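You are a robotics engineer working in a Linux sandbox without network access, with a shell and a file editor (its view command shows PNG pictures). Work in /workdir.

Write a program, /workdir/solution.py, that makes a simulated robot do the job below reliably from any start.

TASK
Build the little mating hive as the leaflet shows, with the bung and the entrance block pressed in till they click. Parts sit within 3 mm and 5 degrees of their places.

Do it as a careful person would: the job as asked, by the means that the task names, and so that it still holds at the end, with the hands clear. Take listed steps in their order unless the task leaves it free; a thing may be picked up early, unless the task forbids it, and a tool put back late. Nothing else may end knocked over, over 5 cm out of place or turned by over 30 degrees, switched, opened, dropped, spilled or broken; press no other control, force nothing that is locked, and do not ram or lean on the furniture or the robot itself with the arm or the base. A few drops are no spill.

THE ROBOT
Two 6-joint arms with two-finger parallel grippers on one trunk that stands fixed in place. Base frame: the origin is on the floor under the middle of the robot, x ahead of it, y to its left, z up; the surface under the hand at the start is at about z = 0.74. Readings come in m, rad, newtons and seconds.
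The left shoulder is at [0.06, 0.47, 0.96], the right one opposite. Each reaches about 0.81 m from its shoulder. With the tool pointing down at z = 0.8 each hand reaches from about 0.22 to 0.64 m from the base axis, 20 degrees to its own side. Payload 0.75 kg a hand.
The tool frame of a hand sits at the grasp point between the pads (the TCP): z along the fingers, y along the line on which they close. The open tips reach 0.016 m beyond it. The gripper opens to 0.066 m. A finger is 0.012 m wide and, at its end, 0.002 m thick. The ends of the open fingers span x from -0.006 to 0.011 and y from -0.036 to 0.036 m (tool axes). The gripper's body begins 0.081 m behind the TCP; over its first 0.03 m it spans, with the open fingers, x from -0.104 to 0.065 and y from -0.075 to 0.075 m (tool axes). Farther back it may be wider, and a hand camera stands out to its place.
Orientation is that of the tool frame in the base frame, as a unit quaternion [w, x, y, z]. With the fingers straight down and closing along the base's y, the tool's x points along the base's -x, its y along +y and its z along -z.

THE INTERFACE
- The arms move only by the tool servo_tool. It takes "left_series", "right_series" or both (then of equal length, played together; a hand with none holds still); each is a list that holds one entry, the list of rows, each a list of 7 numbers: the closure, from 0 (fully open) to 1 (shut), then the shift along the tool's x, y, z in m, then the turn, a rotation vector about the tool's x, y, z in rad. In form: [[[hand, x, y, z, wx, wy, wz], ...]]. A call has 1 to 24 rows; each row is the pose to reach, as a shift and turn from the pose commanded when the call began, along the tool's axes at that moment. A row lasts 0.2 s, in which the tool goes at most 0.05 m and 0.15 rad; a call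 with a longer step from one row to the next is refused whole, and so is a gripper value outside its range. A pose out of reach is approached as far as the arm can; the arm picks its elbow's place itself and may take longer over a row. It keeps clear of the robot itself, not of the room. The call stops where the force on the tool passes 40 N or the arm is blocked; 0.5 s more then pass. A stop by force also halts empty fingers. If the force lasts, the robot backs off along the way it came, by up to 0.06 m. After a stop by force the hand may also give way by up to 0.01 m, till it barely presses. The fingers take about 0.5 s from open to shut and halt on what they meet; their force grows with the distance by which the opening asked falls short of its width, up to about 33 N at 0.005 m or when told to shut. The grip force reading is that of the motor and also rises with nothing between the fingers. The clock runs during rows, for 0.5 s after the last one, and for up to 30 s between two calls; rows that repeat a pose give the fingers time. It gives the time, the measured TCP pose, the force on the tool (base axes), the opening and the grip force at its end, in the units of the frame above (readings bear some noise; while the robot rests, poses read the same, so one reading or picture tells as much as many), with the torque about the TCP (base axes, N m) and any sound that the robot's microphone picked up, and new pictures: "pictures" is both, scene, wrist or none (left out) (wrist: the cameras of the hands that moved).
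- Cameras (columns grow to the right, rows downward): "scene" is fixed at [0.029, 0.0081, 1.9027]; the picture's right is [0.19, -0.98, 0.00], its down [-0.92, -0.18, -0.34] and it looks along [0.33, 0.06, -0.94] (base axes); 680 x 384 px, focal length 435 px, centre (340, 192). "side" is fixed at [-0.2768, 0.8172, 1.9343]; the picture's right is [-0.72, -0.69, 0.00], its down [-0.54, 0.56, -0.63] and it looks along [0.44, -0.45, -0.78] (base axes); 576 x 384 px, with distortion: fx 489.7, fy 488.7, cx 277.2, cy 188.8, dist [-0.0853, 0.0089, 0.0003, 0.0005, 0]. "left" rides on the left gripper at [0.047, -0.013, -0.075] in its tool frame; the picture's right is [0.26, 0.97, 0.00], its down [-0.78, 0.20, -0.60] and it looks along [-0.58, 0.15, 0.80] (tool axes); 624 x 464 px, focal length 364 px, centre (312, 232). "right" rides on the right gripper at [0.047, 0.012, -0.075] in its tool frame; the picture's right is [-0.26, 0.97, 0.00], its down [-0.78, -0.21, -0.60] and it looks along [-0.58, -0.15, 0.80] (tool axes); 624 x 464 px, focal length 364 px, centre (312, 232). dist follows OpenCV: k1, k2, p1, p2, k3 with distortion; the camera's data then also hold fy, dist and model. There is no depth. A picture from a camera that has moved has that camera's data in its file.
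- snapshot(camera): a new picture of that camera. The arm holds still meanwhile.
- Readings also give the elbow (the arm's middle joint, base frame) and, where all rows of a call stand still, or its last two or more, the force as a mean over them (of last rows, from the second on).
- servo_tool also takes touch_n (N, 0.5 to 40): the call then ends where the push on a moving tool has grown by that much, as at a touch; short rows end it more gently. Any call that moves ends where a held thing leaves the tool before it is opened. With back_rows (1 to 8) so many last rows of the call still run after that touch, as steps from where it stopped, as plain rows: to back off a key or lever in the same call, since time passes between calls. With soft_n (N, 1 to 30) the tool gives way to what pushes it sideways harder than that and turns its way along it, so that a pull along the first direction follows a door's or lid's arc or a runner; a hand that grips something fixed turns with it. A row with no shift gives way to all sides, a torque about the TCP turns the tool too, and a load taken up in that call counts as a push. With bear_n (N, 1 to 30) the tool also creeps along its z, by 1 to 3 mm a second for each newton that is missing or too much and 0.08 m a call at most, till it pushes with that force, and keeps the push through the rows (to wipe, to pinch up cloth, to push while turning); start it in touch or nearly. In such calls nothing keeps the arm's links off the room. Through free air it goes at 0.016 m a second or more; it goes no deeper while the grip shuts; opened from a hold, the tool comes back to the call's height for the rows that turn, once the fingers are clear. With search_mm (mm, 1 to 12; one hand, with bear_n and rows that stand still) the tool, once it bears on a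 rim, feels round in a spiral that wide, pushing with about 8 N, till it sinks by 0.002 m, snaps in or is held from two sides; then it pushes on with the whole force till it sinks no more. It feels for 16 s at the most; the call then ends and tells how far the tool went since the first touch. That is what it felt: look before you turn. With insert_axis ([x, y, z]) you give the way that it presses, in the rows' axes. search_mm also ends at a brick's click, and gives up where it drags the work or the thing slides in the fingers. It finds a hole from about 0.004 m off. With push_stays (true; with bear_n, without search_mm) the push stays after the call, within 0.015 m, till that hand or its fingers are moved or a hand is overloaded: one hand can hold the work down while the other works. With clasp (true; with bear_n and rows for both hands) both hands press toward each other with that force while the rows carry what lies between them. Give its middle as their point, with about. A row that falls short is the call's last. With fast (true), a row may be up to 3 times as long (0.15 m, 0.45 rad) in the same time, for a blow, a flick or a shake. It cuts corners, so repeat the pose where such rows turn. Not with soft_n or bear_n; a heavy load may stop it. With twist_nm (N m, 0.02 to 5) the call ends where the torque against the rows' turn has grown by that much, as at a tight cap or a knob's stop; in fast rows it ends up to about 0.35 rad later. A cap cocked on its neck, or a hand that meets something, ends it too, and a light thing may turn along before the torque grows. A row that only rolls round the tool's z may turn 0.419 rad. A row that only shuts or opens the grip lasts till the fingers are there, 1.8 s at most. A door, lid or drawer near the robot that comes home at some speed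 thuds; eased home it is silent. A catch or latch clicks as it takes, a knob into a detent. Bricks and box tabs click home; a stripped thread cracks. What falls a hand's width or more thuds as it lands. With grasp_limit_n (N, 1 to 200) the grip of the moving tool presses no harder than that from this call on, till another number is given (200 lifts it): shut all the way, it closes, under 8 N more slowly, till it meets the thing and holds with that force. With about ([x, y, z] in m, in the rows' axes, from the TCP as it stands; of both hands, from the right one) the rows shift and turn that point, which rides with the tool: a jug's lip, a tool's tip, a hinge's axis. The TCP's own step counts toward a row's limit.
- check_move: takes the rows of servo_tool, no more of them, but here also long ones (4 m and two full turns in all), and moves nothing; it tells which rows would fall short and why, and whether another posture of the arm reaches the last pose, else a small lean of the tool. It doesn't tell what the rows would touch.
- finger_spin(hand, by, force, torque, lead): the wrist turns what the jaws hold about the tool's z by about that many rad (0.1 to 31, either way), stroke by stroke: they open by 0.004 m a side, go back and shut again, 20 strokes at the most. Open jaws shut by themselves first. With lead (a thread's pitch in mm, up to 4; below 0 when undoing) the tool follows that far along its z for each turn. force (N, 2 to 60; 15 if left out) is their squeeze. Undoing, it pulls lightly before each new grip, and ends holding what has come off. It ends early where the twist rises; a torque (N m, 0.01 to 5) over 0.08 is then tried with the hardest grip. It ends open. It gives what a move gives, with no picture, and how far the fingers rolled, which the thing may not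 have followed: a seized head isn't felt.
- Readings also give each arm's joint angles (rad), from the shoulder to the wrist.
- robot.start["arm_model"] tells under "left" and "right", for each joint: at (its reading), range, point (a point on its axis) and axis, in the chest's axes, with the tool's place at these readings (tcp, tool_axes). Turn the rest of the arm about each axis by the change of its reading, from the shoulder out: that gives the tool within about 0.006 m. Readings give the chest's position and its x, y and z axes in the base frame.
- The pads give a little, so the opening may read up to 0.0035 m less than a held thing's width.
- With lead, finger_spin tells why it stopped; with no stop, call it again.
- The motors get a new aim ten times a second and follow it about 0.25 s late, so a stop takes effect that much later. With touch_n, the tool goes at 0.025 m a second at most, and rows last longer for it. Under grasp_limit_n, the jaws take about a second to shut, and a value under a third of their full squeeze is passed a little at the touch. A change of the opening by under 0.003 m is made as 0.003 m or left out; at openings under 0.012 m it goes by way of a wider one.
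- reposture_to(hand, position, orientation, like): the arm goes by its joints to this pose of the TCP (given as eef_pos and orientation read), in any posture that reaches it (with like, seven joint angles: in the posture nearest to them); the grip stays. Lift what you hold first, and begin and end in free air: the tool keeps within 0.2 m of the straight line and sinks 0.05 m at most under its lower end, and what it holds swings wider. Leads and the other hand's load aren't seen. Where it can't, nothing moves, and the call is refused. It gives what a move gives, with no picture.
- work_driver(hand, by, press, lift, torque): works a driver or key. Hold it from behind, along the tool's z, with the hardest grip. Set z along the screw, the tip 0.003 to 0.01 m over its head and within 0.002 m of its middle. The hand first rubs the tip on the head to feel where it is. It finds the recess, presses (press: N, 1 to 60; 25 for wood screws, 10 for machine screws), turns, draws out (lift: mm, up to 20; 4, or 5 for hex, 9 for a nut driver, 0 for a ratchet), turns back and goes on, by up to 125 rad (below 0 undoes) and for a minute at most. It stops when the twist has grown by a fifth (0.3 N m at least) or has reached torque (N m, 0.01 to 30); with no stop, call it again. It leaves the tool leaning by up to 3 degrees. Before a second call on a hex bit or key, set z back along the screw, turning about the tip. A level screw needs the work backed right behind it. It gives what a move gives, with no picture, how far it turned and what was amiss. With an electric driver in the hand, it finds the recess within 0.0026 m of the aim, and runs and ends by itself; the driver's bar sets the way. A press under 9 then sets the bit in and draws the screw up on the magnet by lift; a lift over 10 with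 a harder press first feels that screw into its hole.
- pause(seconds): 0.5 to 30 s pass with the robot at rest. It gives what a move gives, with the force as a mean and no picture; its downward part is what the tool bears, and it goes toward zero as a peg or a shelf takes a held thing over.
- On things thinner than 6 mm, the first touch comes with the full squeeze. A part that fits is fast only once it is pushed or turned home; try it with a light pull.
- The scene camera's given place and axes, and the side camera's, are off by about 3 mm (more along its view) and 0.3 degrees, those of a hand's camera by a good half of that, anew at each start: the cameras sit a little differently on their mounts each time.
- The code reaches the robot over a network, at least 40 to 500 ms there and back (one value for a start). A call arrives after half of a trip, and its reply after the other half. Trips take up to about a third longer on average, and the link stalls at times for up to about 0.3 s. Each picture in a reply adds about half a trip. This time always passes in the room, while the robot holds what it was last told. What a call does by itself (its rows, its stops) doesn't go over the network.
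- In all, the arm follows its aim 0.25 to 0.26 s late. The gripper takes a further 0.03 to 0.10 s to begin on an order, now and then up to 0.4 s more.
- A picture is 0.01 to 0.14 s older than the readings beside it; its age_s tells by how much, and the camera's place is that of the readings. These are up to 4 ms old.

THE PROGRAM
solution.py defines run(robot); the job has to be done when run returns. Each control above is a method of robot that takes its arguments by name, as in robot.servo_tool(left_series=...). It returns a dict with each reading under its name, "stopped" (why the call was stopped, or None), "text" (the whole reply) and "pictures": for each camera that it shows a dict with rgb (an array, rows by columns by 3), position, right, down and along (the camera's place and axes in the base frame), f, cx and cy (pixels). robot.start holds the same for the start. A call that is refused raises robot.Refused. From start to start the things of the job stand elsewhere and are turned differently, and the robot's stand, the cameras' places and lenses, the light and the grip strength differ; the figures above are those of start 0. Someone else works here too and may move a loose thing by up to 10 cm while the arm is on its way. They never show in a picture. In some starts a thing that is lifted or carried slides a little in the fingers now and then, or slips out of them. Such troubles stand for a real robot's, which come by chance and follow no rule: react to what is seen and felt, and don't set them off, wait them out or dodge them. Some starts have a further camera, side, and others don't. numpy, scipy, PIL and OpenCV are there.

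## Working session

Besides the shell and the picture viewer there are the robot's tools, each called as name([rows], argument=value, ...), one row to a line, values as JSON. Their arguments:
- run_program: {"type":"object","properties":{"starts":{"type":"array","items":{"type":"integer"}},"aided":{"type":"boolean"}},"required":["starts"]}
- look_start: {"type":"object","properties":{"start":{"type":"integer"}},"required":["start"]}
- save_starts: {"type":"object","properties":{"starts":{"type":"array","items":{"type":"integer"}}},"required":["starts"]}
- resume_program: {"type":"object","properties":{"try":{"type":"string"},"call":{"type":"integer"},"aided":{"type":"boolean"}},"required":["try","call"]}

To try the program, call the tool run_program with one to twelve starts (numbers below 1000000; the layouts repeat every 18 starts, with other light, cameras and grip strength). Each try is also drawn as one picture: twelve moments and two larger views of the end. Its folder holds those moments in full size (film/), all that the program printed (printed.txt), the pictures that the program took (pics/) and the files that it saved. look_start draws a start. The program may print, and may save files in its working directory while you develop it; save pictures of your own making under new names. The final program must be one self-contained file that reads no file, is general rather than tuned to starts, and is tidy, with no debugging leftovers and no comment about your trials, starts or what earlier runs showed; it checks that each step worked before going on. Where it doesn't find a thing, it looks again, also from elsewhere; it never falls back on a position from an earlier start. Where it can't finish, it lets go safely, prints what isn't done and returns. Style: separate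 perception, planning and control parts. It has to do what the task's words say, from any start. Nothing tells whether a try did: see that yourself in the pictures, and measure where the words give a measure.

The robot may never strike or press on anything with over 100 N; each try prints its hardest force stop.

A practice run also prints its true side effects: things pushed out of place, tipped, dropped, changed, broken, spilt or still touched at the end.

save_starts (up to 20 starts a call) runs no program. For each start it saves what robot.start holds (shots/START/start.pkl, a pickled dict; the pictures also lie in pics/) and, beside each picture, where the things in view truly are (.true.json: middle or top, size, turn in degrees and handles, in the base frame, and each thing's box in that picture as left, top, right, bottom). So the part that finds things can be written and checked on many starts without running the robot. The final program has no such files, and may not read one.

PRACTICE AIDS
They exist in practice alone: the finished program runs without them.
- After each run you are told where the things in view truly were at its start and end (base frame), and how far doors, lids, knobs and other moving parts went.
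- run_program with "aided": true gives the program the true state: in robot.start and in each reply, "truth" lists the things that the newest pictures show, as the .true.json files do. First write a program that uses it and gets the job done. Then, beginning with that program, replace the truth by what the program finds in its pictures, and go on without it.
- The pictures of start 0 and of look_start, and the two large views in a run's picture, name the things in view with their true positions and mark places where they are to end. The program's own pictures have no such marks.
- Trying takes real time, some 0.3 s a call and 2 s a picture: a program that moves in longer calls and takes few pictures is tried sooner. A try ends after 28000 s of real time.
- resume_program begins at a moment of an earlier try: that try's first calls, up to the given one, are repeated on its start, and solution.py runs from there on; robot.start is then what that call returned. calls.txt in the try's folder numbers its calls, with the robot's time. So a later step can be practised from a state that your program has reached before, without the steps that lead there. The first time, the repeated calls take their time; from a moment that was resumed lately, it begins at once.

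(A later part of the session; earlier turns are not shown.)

run_program(starts=[41,25,29,32,36,37,38,39,42,44])

```text
start 41: the program ran to its end; ended at 1329 s after 941 calls; force stops 1, the hardest at 40 N; side effects: none; picture: runs/029_start41/film.png
truly, at the start (base frame, m): hive floor middle [0.56, 0.027, 0.81], turned -105.0 degrees; blue back wall middle [0.691, 0.353, 0.798], turned -96.0 degrees; white end wall middle [0.59, 0.431, 0.798], turned -96.0 degrees; white end wall middle [0.577, 0.296, 0.798], turned -96.0 degrees; yellow front wall middle [0.644, 0.357, 0.798], turned -96.0 degrees; green feeder middle [0.353, -0.067, 0.788], turned -70.0 degrees; white queen excluder middle [0.4, -0.416, 0.801], turned -88.0 degrees; small comb frame middle [0.395, -0.228, 0.805], turned -88.0 degrees; small comb frame middle [0.396, -0.275, 0.805], turned -88.0 degrees; small comb frame middle [0.397, -0.322, 0.805], turned -88.0 degrees; small comb frame middle [0.399, -0.369, 0.805], turned -88.0 degrees; crown board middle [0.414, 0.328, 0.751], turned 74.0 degrees; red hive roof middle [0.648, -0.336, 0.763], turned -4.0 degrees; red entrance block middle [0.368, 0.121, 0.748], turned -66.0 degrees; feed hole bung middle [0.323, 0.006, 0.751], turned 77.0 degrees; comb holder middle [0.397, -0.322, 0.788], turned -88.0 degrees
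truly, at the end (base frame, m): hive floor middle [0.388, 0.221, 0.81], turned 178.0 degrees; blue back wall middle [0.385, 0.15, 0.806], turned 178.0 degrees; white end wall middle [0.494, 0.203, 0.806], turned 88.0 degrees; white end wall middle [0.281, 0.209, 0.806], turned -92.0 degrees; yellow front wall middle [0.388, 0.261, 0.806], turned 178.0 degrees; green feeder middle [0.309, 0.208, 0.804], turned 178.0 degrees; white queen excluder middle [0.339, 0.206, 0.805], turned 178.0 degrees; small comb frame middle [0.365, 0.205, 0.809], turned 179.0 degrees; small comb frame middle [0.398, 0.206, 0.809], turned 178.0 degrees; small comb frame middle [0.431, 0.204, 0.809], turned 179.0 degrees; small comb frame middle [0.465, 0.203, 0.809], turned 179.0 degrees; crown board middle [0.386, 0.207, 0.867], turned 178.0 degrees; red hive roof middle [0.388, 0.206, 0.885], turned 178.0 degrees; red entrance block middle [0.388, 0.273, 0.764], turned 178.0 degrees; feed hole bung middle [0.308, 0.209, 0.868], turned 12.0 degrees
the fingers have missed the right wall.
the bung is not in its place.
The hive is built.

start 25: the program ran to its end; ended at 1268 s after 880 calls; force stops 0; side effects: none; picture: runs/029_start25/film.png
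truly, at the start (base frame, m): hive floor middle [0.525, 0.044, 0.81], turned -118.0 degrees; blue back wall middle [0.697, 0.345, 0.798], turned -98.0 degrees; white end wall middle [0.6, 0.428, 0.798], turned -98.0 degrees; white end wall middle [0.581, 0.293, 0.798], turned -98.0 degrees; yellow front wall middle [0.65, 0.352, 0.798], turned -98.0 degrees; green feeder middle [0.299, -0.026, 0.788], turned -3.0 degrees; white queen excluder middle [0.346, -0.368, 0.801], turned -93.0 degrees; small comb frame middle [0.354, -0.18, 0.805], turned -93.0 degrees; small comb frame middle [0.352, -0.227, 0.805], turned -93.0 degrees; small comb frame middle [0.35, -0.274, 0.805], turned -93.0 degrees; small comb frame middle [0.348, -0.321, 0.805], turned -93.0 degrees; crown board middle [0.416, 0.425, 0.751], turned -98.0 degrees; red hive roof middle [0.575, -0.274, 0.763], turned -85.0 degrees; red entrance block middle [0.451, 0.257, 0.748], turned -58.0 degrees; feed hole bung middle [0.31, 0.059, 0.751], turned -109.0 degrees; comb holder middle [0.35, -0.274, 0.788], turned -93.0 degrees
truly, at the end (base frame, m): hive floor middle [0.398, 0.178, 0.81], turned -159.0 degrees; blue back wall middle [0.423, 0.113, 0.806], turned -159.0 degrees; white end wall middle [0.502, 0.203, 0.806], turned 111.0 degrees; white end wall middle [0.303, 0.126, 0.806], turned 111.0 degrees; yellow front wall middle [0.383, 0.216, 0.806], turned -159.0 degrees; green feeder middle [0.331, 0.136, 0.804], turned -158.0 degrees; white queen excluder middle [0.36, 0.147, 0.805], turned -159.0 degrees; small comb frame middle [0.383, 0.157, 0.809], turned -159.0 degrees; small comb frame middle [0.415, 0.168, 0.809], turned 21.0 degrees; small comb frame middle [0.445, 0.181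, 0.809], turned 21.0 degrees; small comb frame middle [0.476, 0.192, 0.809], turned 21.0 degrees; crown board middle [0.403, 0.165, 0.867], turned -159.0 degrees; red hive roof middle [0.402, 0.164, 0.885], turned 21.0 degrees; feed hole bung middle [0.33, 0.137, 0.868], turned -54.0 degrees
no clear way for the arm.
the bung is not under the hand.
The hive is built.

start 29: the program ran to its end; ended at 1644 s after 923 calls; force stops 0; side effects: none; picture: runs/029_start29/film.png
truly, at the start (base frame, m): hive floor middle [0.497, 0.069, 0.81], turned 80.0 degrees; blue back wall middle [0.552, 0.46, 0.798], turned -85.0 degrees; white end wall middle [0.439, 0.518, 0.798], turned -85.0 degrees; white end wall middle [0.451, 0.382, 0.798], turned -85.0 degrees; yellow front wall middle [0.504, 0.455, 0.798], turned -85.0 degrees; green feeder middle [0.299, 0.055, 0.788], turned 73.0 degrees; white queen excluder middle [0.289, -0.354, 0.801], turned -96.0 degrees; small comb frame middle [0.31, -0.167, 0.805], turned -96.0 degrees; small comb frame middle [0.305, -0.214, 0.805], turned -96.0 degrees; small comb frame middle [0.3, -0.26, 0.805], turned -96.0 degrees; small comb frame middle [0.294, -0.307, 0.805], turned -96.0 degrees; crown board middle [0.317, 0.404, 0.751], turned -87.0 degrees; red hive roof middle [0.492, -0.301, 0.763], turned 84.0 degrees; red entrance block middle [0.276, 0.223, 0.748], turned -91.0 degrees; feed hole bung middle [0.296, 0.161, 0.751], turned 16.0 degrees; comb holder middle [0.3, -0.26, 0.788], turned -96.0 degrees
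truly, at the end (base frame, m): hive floor middle [0.332, 0.171, 0.81], turned -180.0 degrees; blue back wall middle [0.331, 0.101, 0.806], turned 180.0 degrees; white end wall middle [0.439, 0.156, 0.806], turned -90.0 degrees; white end wall middle [0.226, 0.157, 0.806], turned -90.0 degrees; yellow front wall middle [0.331, 0.212, 0.806], turned -180.0 degrees; white queen excluder middle [0.284, 0.156, 0.805], turned -180.0 degrees; small comb frame middle [0.31, 0.156, 0.809], turned 180.0 degrees; small comb frame middle [0.343, 0.157, 0.809], turned -180.0 degrees; small comb frame middle [0.377, 0.156, 0.809], turned -180.0 degrees; small comb frame middle [0.409, 0.156, 0.809], turned 0.0 degrees; crown board middle [0.332, 0.155, 0.867], turned 180.0 degrees; red hive roof middle [0.332, 0.156, 0.885], turned -180.0 degrees; red entrance block middle [0.331, 0.224, 0.764], turned -180.0 degrees; feed hole bung middle [0.254, 0.155, 0.867], turned -45.0 degrees
The hive is built.

start 32: the program ran to its end; ended at 1255 s after 852 calls; force stops 0; side effects: none; picture: runs/029_start32/film.png
truly, at the start (base frame, m): hive floor middle [0.502, 0.212, 0.81], turned 2.0 degrees; blue back wall middle [0.58, 0.465, 0.798], turned -97.0 degrees; white end wall middle [0.481, 0.546, 0.798], turned -97.0 degrees; white end wall middle [0.465, 0.411, 0.798], turned -97.0 degrees; yellow front wall middle [0.533, 0.471, 0.798], turned -97.0 degrees; green feeder middle [0.294, 0.115, 0.788], turned 178.0 degrees; white queen excluder middle [0.331, -0.288, 0.801], turned -81.0 degrees; small comb frame middle [0.303, -0.102, 0.805], turned -81.0 degrees; small comb frame middle [0.31, -0.149, 0.805], turned -81.0 degrees; small comb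 frame middle [0.317, -0.195, 0.805], turned -81.0 degrees; small comb frame middle [0.324, -0.242, 0.805], turned -81.0 degrees; crown board middle [0.341, 0.479, 0.751], turned -94.0 degrees; red hive roof middle [0.543, -0.175, 0.763], turned -114.0 degrees; red entrance block middle [0.335, 0.232, 0.748], turned -104.0 degrees; feed hole bung middle [0.287, 0.32, 0.751], turned -15.0 degrees; comb holder middle [0.317, -0.195, 0.788], turned -81.0 degrees
truly, at the end (base frame, m): hive floor middle [0.373, 0.199, 0.81], turned -162.0 degrees; blue back wall middle [0.394, 0.132, 0.806], turned -162.0 degrees; white end wall middle [0.479, 0.217, 0.806], turned -72.0 degrees; white end wall middle [0.276, 0.153, 0.806], turned -72.0 degrees; yellow front wall middle [0.361, 0.237, 0.806], turned -162.0 degrees; green feeder middle [0.306, 0.161, 0.804], turned -163.0 degrees; white queen excluder middle [0.333, 0.17, 0.805], turned -162.0 degrees; small comb frame middle [0.357, 0.179, 0.809], turned -162.0 degrees; small comb frame middle [0.389, 0.188, 0.809], turned -162.0 degrees; small comb frame middle [0.421, 0.197, 0.809], turned 18.0 degrees; small comb frame middle [0.452, 0.208, 0.809], turned 18.0 degrees; crown board middle [0.378, 0.185, 0.867], turned -162.0 degrees; red hive roof middle [0.377, 0.185, 0.885], turned -162.0 degrees; red entrance block middle [0.357, 0.249, 0.764], turned -162.0 degrees; feed hole bung middle [0.304, 0.161, 0.867], turned -128.0 degrees
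The hive is built.

start 36: the program ran to its end; ended at 1521 s after 931 calls; force stops 0; side effects: none; picture: runs/029_start36/film.png
truly, at the start (base frame, m): hive floor middle [0.555, 0.15, 0.81], turned -141.0 degrees; blue back wall middle [0.607, 0.489, 0.798], turned -89.0 degrees; white end wall middle [0.497, 0.554, 0.798], turned -89.0 degrees; white end wall middle [0.501, 0.418, 0.798], turned -89.0 degrees; yellow front wall middle [0.559, 0.488, 0.798], turned -89.0 degrees; green feeder middle [0.326, 0.023, 0.788], turned 17.0 degrees; white queen excluder middle [0.35, -0.269, 0.801], turned -86.0 degrees; small comb frame middle [0.336, -0.081, 0.805], turned -86.0 degrees; small comb frame middle [0.339, -0.128, 0.805], turned -86.0 degrees; small comb frame middle [0.343, -0.175, 0.805], turned -86.0 degrees; small comb frame middle [0.346, -0.222, 0.805], turned -86.0 degrees; crown board middle [0.376, 0.511, 0.751], turned 82.0 degrees; red hive roof middle [0.628, -0.236, 0.763], turned -98.0 degrees; red entrance block middle [0.299, 0.298, 0.748], turned -77.0 degrees; feed hole bung middle [0.347, 0.189, 0.751], turned -40.0 degrees; comb holder middle [0.343, -0.175, 0.788], turned -86.0 degrees
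truly, at the end (base frame, m): hive floor middle [0.417, 0.2, 0.81], turned -164.0 degrees; blue back wall middle [0.437, 0.132, 0.806], turned -164.0 degrees; white end wall middle [0.523, 0.215, 0.806], turned -74.0 degrees; white end wall middle [0.319, 0.156, 0.806], turned -74.0 degrees; yellow front wall middle [0.406, 0.239, 0.806], turned -164.0 degrees; green feeder middle [0.348, 0.164, 0.804], turned -164.0 degrees; white queen excluder middle [0.376, 0.171, 0.805], turned 16.0 degrees; small comb frame middle [0.401, 0.178, 0.809], turned 16.0 degrees; small comb frame middle [0.433, 0.188, 0.809], turned 16.0 degrees; small comb frame middle [0.464, 0.198, 0.809], turned 16.0 degrees; small comb frame middle [0.496, 0.206, 0.809], turned 16.0 degrees; crown board middle [0.421, 0.186, 0.867], turned -164.0 degrees; red hive roof middle [0.422, 0.186, 0.885], turned 16.0 degrees; red entrance block middle [0.403, 0.25, 0.764], turned -164.0 degrees; feed hole bung middle [0.346, 0.165, 0.867], turned 37.0 degrees
The hive is built.

start 37: the program ran to its end; ended at 1562 s after 812 calls; force stops 0; side effects: none; picture: runs/029_start37/film.png
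truly, at the start (base frame, m): hive floor middle [0.479, 0.13, 0.81], turned -115.0 degrees; blue back wall middle [0.591, 0.481, 0.798], turned -84.0 degrees; white end wall middle [0.476, 0.537, 0.798], turned -84.0 degrees; white end wall middle [0.491, 0.402, 0.798], turned -84.0 degrees; yellow front wall middle [0.543, 0.476, 0.798], turned -84.0 degrees; green feeder middle [0.29, 0.137, 0.788], turned -25.0 degrees; white queen excluder middle [0.252, -0.309, 0.801], turned -96.0 degrees; small comb frame middle [0.272, -0.122, 0.805], turned -96.0 degrees; small comb frame middle [0.267, -0.169, 0.805], turned -96.0 degrees; small comb frame middle [0.262, -0.216, 0.805], turned -96.0 degrees; small comb frame middle [0.257, -0.262, 0.805], turned -96.0 degrees; crown board middle [0.306, 0.462, 0.751], turned -74.0 degrees; red hive roof middle [0.494, -0.193, 0.763], turned 177.0 degrees; red entrance block middle [0.219, 0.242, 0.748], turned -69.0 degrees; feed hole bung middle [0.296, 0.255, 0.751], turned 28.0 degrees; comb holder middle [0.262, -0.216, 0.788], turned -96.0 degrees
truly, at the end (base frame, m): hive floor middle [0.383, 0.182, 0.81], turned -161.0 degrees; blue back wall middle [0.406, 0.115, 0.806], turned -161.0 degrees; white end wall middle [0.487, 0.202, 0.806], turned -71.0 degrees; white end wall middle [0.287, 0.133, 0.806], turned -71.0 degrees; yellow front wall middle [0.369, 0.219, 0.806], turned -161.0 degrees; green feeder middle [0.314, 0.142, 0.804], turned 19.0 degrees; white queen excluder middle [0.343, 0.151, 0.805], turned -161.0 degrees; small comb frame middle [0.368, 0.16, 0.809], turned 19.0 degrees; small comb frame middle [0.399, 0.17, 0.809], turned -161.0 degrees; small comb frame middle [0.43, 0.181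, 0.809], turned 19.0 degrees; small comb frame middle [0.461, 0.192, 0.809], turned 19.0 degrees; crown board middle [0.388, 0.167, 0.867], turned -161.0 degrees; red hive roof middle [0.387, 0.166, 0.885], turned 19.0 degrees; red entrance block middle [0.365, 0.232, 0.764], turned -161.0 degrees; feed hole bung middle [0.314, 0.142, 0.867], turned -169.0 degrees
The hive is built.

start 38: the program ran to its end; ended at 1510 s after 937 calls; force stops 0; side effects: none; picture: runs/029_start38/film.png
truly, at the start (base frame, m): hive floor middle [0.571, 0.094, 0.81], turned -100.0 degrees; blue back wall middle [0.621, 0.446, 0.798], turned -83.0 degrees; white end wall middle [0.505, 0.5, 0.798], turned -83.0 degrees; white end wall middle [0.523, 0.365, 0.798], turned -83.0 degrees; yellow front wall middle [0.574, 0.44, 0.798], turned -83.0 degrees; green feeder middle [0.357, 0.05, 0.788], turned 7.0 degrees; white queen excluder middle [0.346, -0.271, 0.801], turned -94.0 degrees; small comb frame middle [0.358, -0.083, 0.805], turned -94.0 degrees; small comb frame middle [0.355, -0.13, 0.805], turned -94.0 degrees; small comb frame middle [0.352, -0.177, 0.805], turned -94.0 degrees; small comb frame middle [0.349, -0.224, 0.805], turned -94.0 degrees; crown board middle [0.389, 0.488, 0.751], turned -89.0 degrees; red hive roof middle [0.594, -0.253, 0.763], turned 76.0 degrees; red entrance block middle [0.416, 0.308, 0.748], turned -90.0 degrees; feed hole bung middle [0.512, 0.271, 0.751], turned -98.0 degrees; comb holder middle [0.352, -0.177, 0.788], turned -94.0 degrees
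truly, at the end (base frame, m): hive floor middle [0.395, 0.18, 0.81], turned -164.0 degrees; blue back wall middle [0.414, 0.112, 0.806], turned -165.0 degrees; white end wall middle [0.502, 0.194, 0.806], turned -74.0 degrees; white end wall middle [0.297, 0.137, 0.806], turned -74.0 degrees; yellow front wall middle [0.384, 0.219, 0.806], turned -164.0 degrees; green feeder middle [0.326, 0.145, 0.804], turned -165.0 degrees; white queen excluder middle [0.353, 0.152, 0.805], turned 16.0 degrees; small comb frame middle [0.379, 0.159, 0.809], turned 15.0 degrees; small comb frame middle [0.411, 0.168, 0.809], turned 15.0 degrees; small comb frame middle [0.442, 0.177, 0.809], turned 16.0 degrees; small comb frame middle [0.474, 0.186, 0.809], turned 16.0 degrees; crown board middle [0.399, 0.165, 0.867], turned -164.0 degrees; red hive roof middle [0.399, 0.165, 0.885], turned -165.0 degrees; red entrance block middle [0.381, 0.23, 0.764], turned -164.0 degrees; feed hole bung middle [0.324, 0.144, 0.868], turned -18.0 degrees
stopped in row 2 (left hand): the held thing left the tool; the commanded pose is now the measured one.
stopped in row 6 (left hand): the held thing left the tool; the commanded pose is now the measured one.
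The hive is built.

start 39: the program ran to its end; ended at 1604 s after 1150 calls; force stops 0; side effects: none; picture: runs/029_start39/film.png
truly, at the start (base frame, m): hive floor middle [0.539, 0.174, 0.81], turned -94.0 degrees; blue back wall middle [0.667, 0.486, 0.798], turned -95.0 degrees; white end wall middle [0.566, 0.563, 0.798], turned -95.0 degrees; white end wall middle [0.553, 0.428, 0.798], turned -95.0 degrees; yellow front wall middle [0.619, 0.49, 0.798], turned -95.0 degrees; green feeder middle [0.359, 0.157, 0.788], turned 62.0 degrees; white queen excluder middle [0.376, -0.232, 0.801], turned -96.0 degrees; small comb frame middle [0.396, -0.046, 0.805], turned -96.0 degrees; small comb frame middle [0.391, -0.092, 0.805], turned -96.0 degrees; small comb frame middle [0.386, -0.139, 0.805], turned -96.0 degrees; small comb frame middle [0.381, -0.186, 0.805], turned -96.0 degrees; crown board middle [0.381, 0.481, 0.751], turned -109.0 degrees; red hive roof middle [0.603, -0.111, 0.763], turned 92.0 degrees; red entrance block middle [0.301, 0.237, 0.748], turned -78.0 degrees; feed hole bung middle [0.385, 0.296, 0.751], turned 75.0 degrees; comb holder middle [0.386, -0.139, 0.788], turned -96.0 degrees
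truly, at the end (base frame, m): hive floor middle [0.41, 0.264, 0.81], turned 174.0 degrees; blue back wall middle [0.403, 0.194, 0.806], turned 174.0 degrees; white end wall middle [0.515, 0.237, 0.806], turned 84.0 degrees; white end wall middle [0.302, 0.259, 0.806], turned -96.0 degrees; yellow front wall middle [0.414, 0.305, 0.806], turned 174.0 degrees; green feeder middle [0.332, 0.258, 0.804], turned -6.0 degrees; white queen excluder middle [0.362, 0.255, 0.805], turned 175.0 degrees; small comb frame middle [0.387, 0.251, 0.809], turned 175.0 degrees; small comb frame middle [0.421, 0.248, 0.809], turned 175.0 degrees; small comb frame middle [0.453, 0.245, 0.809], turned 174.0 degrees; small comb frame middle [0.486, 0.241, 0.809], turned -6.0 degrees; crown board middle [0.408, 0.249, 0.867], turned 175.0 degrees; red hive roof middle [0.409, 0.248, 0.885], turned 174.0 degrees; red entrance block middle [0.415, 0.318, 0.764], turned 174.0 degrees; feed hole bung middle [0.331, 0.257, 0.868], turned -97.0 degrees
the block is not under the hand.
the feeder is not under the hand.
the feeder is not under the hand.
The hive is built.

start 42: the program ran to its end; ended at 1696 s after 972 calls; force stops 0; side effects: none; picture: runs/029_start42/film.png
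truly, at the start (base frame, m): hive floor middle [0.58, 0.114, 0.81], turned 5.0 degrees; blue back wall middle [0.628, 0.427, 0.798], turned -93.0 degrees; white end wall middle [0.523, 0.5, 0.798], turned -93.0 degrees; white end wall middle [0.517, 0.364, 0.798], turned -93.0 degrees; yellow front wall middle [0.58, 0.429, 0.798], turned -93.0 degrees; green feeder middle [0.354, -0.011, 0.788], turned 65.0 degrees; white queen excluder middle [0.358, -0.34, 0.801], turned -97.0 degrees; small comb frame middle [0.38, -0.154, 0.805], turned -97.0 degrees; small comb frame middle [0.375, -0.2, 0.805], turned -97.0 degrees; small comb frame middle [0.369, -0.247, 0.805], turned -97.0 degrees; small comb frame middle [0.364, -0.294, 0.805], turned -97.0 degrees; crown board middle [0.365, 0.463, 0.751], turned -102.0 degrees; red hive roof middle [0.601, -0.139, 0.763], turned 2.0 degrees; red entrance block middle [0.379, 0.105, 0.748], turned -102.0 degrees; feed hole bung middle [0.362, 0.178, 0.751], turned 124.0 degrees; comb holder middle [0.369, -0.247, 0.788], turned -97.0 degrees
truly, at the end (base frame, m): hive floor middle [0.392, 0.191, 0.81], turned 178.0 degrees; blue back wall middle [0.389, 0.121, 0.806], turned 178.0 degrees; white end wall middle [0.498, 0.172, 0.806], turned -92.0 degrees; white end wall middle [0.285, 0.18, 0.806], turned -92.0 degrees; yellow front wall middle [0.393, 0.232, 0.806], turned 178.0 degrees; green feeder middle [0.313, 0.179, 0.804], turned 177.0 degrees; white queen excluder middle [0.345, 0.179, 0.805], turned 178.0 degrees; small comb frame middle [0.37, 0.177, 0.809], turned 179.0 degrees; small comb frame middle [0.403, 0.176, 0.809], turned -2.0 degrees; small comb frame middle [0.437, 0.175, 0.809], turned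 -2.0 degrees; small comb frame middle [0.47, 0.173, 0.809], turned -2.0 degrees; crown board middle [0.392, 0.176, 0.867], turned 178.0 degrees; red hive roof middle [0.392, 0.176, 0.885], turned 178.0 degrees; red entrance block middle [0.393, 0.244, 0.764], turned 178.0 degrees; feed hole bung middle [0.314, 0.179, 0.867], turned -74.0 degrees
no clear way for the arm.
The hive is built.

start 44: the program ran to its end; ended at 1529 s after 1003 calls; force stops 0; side effects: none; picture: runs/029_start44/film.png
truly, at the start (base frame, m): hive floor middle [0.548, 0.042, 0.81], turned 20.0 degrees; blue back wall middle [0.689, 0.447, 0.798], turned -100.0 degrees; white end wall middle [0.595, 0.533, 0.798], turned -100.0 degrees; white end wall middle [0.57, 0.399, 0.798], turned -100.0 degrees; yellow front wall middle [0.642, 0.455, 0.798], turned -100.0 degrees; green feeder middle [0.308, 0.012, 0.788], turned 180.0 degrees; white queen excluder middle [0.349, -0.338, 0.801], turned -89.0 degrees; small comb frame middle [0.345, -0.15, 0.805], turned -89.0 degrees; small comb frame middle [0.346, -0.197, 0.805], turned -89.0 degrees; small comb frame middle [0.347, -0.244, 0.805], turned -89.0 degrees; small comb frame middle [0.348, -0.291, 0.805], turned -89.0 degrees; crown board middle [0.386, 0.405, 0.751], turned -97.0 degrees; red hive roof middle [0.538, -0.27, 0.763], turned 76.0 degrees; red entrance block middle [0.452, 0.231, 0.748], turned -60.0 degrees; feed hole bung middle [0.532, 0.246, 0.751], turned -107.0 degrees; comb holder middle [0.347, -0.244, 0.788], turned -89.0 degrees
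truly, at the end (base frame, m): hive floor middle [0.424, 0.171, 0.81], turned -164.0 degrees; blue back wall middle [0.443, 0.103, 0.806], turned -164.0 degrees; white end wall middle [0.53, 0.186, 0.806], turned 106.0 degrees; white end wall middle [0.325, 0.128, 0.806], turned -74.0 degrees; yellow front wall middle [0.413, 0.21, 0.806], turned -164.0 degrees; green feeder middle [0.353, 0.135, 0.804], turned -165.0 degrees; white queen excluder middle [0.382, 0.143, 0.805], turned -164.0 degrees; small comb frame middle [0.408, 0.151, 0.809], turned 16.0 degrees; small comb frame middle [0.44, 0.16, 0.809], turned 15.0 degrees; small comb frame middle [0.472, 0.168, 0.809], turned 16.0 degrees; small comb frame middle [0.503, 0.177, 0.809], turned 15.0 degrees; crown board middle [0.428, 0.156, 0.867], turned -164.0 degrees; red hive roof middle [0.427, 0.156, 0.885], turned -164.0 degrees; red entrance block middle [0.41, 0.221, 0.764], turned -164.0 degrees; feed hole bung middle [0.353, 0.136, 0.868], turned 179.0 degrees
The hive is built.
```

```bash
cd /workdir/dev; cp -r src src_029; ls ../runs/029_start41 | grep -v "^o[0-9]\|^ck\|^w[0-9]"; ls ../runs/029_start41/film | head -20; tail -c 600 ../runs/029_start41/printed.txt; for s in 41 25 29 32 36 37 38 39 42 44; do echo == $s $(grep -c "offer" ../runs/029_start$s/log.txt) offers, $(grep -c "FAIL" ../runs/029_start$s/log.txt) fails, $(grep END ../runs/029_start$s/log.txt); grep "TROUBLE\|MOVED\|stopped" ../runs/029_start$s/log.txt | cut -c1-130; done
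```

```text
calls.txt
film
film.png
log.txt
pics
printed.txt
rec.pkl
solution.py
00_0s.png
01_58s.png
02_99s.png
03_182s.png
04_265s.png
05_401s.png
06_538s.png
07_619s.png
08_744s.png
09_963s.png
10_1153s.png
11_1329s.png
the fingers have missed the right wall.
the bung is not in its place.
The hive is built.
== 41 23 offers, 23 fails, 941 1329s END cpu 176 []
213 337s    TROUBLE in pick the fingers have missed the right wall
854 1179s   !! ['stopped in row 3 (left hand): the force on the tool passed its limit at 40 N (the readings are from after the sto
863 1191s   TROUBLE in build the bung is not in its place
== 25 23 offers, 84 fails, 880 1268s END cpu 181 []
330 533s   TROUBLE in build no clear way for the arm
763 1096s    TROUBLE in pick the bung is not under the hand
== 29 23 offers, 8 fails, 923 1644s END cpu 178 []
== 32 21 offers, 12 fails, 852 1255s END cpu 177 []
== 36 27 offers, 5 fails, 931 1521s END cpu 178 []
== 37 20 offers, 5 fails, 812 1562s END cpu 154 []
== 38 25 offers, 10 fails, 937 1510s END cpu 186 []
132 280s    !! ['stopped in row 2 (left hand): the held thing left the tool; the commanded pose is now the measured one'] ('left',
132 280s    TROUBLE in pick stopped in row 2 (left hand): the held thing left the tool; the commanded pose is now the measured one
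794 1253s    !! ['stopped in row 6 (left hand): the held thing left the tool; the commanded pose is now the measured one'] ('left'
794 1253s    TROUBLE in pick stopped in row 6 (left hand): the held thing left the tool; the commanded pose is now the measured on
== 39 37 offers, 41 fails, 1150 1604s END cpu 237 []
349 523s    TROUBLE in pick the block is not under the hand
354 533s   !! MOVED block 521 678 -150 -> 602 683 -150
636 869s    TROUBLE in pick the feeder is not under the hand
647 899s    TROUBLE in pick the feeder is not under the hand
== 42 26 offers, 17 fails, 972 1696s END cpu 192 []
860 1473s   TROUBLE in build no clear way for the arm
== 44 23 offers, 36 fails, 1003 1529s END cpu 225 []
```

```bash
cd /workdir; wc -l dev/src/*.py; ls; ls runs | tail -30; cat dev/build.sh dev/mk.sh
```

```text
   104 dev/src/10_geometry.py
   252 dev/src/20_models.py
   440 dev/src/30_perception.py
   123 dev/src/35_survey.py
   131 dev/src/40_planning.py
   411 dev/src/45_plans.py
   197 dev/src/50_control.py
   233 dev/src/60_lookout.py
   164 dev/src/62_handling.py
   347 dev/src/64_fitting.py
   168 dev/src/66_job.py
  2570 total
__pycache__
dev
pics
runs
shots
solution.py
start0
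view
026_start17
026_start25
026_start3
026_start31
027_start19
027_start21
027_start24
027_start30
027_start34
027_start35
027_start41
027_start49
028_start18
028_start19
028_start20
028_start21
028_start25
028_start28
028_start29
028_start41
029_start25
029_start29
029_start32
029_start36
029_start37
029_start38
029_start39
029_start41
029_start42
029_start44
#!/bin/bash
# usage: dev/build.sh [extra dev files...]  -> solution.py ; dev/sol.py is always the bare program
cd /workdir; cat dev/src/*.py > dev/sol.py; cat dev/sol.py "$@" > solution.py
#!/bin/bash
# usage: dev/mk.sh [runs/X/ckNNNN.pkl [STOP name]]  -> solution.py with hooks
cd /workdir; dev/build.sh dev/hooks.py
if [ -n "$1" ]; then echo "RESUME = '$(base64 -w0 $1)'" >> solution.py; fi
if [ -n "$2" ]; then echo "STOP = '$2'" >> solution.py; fi
python -m py_compile solution.py
```

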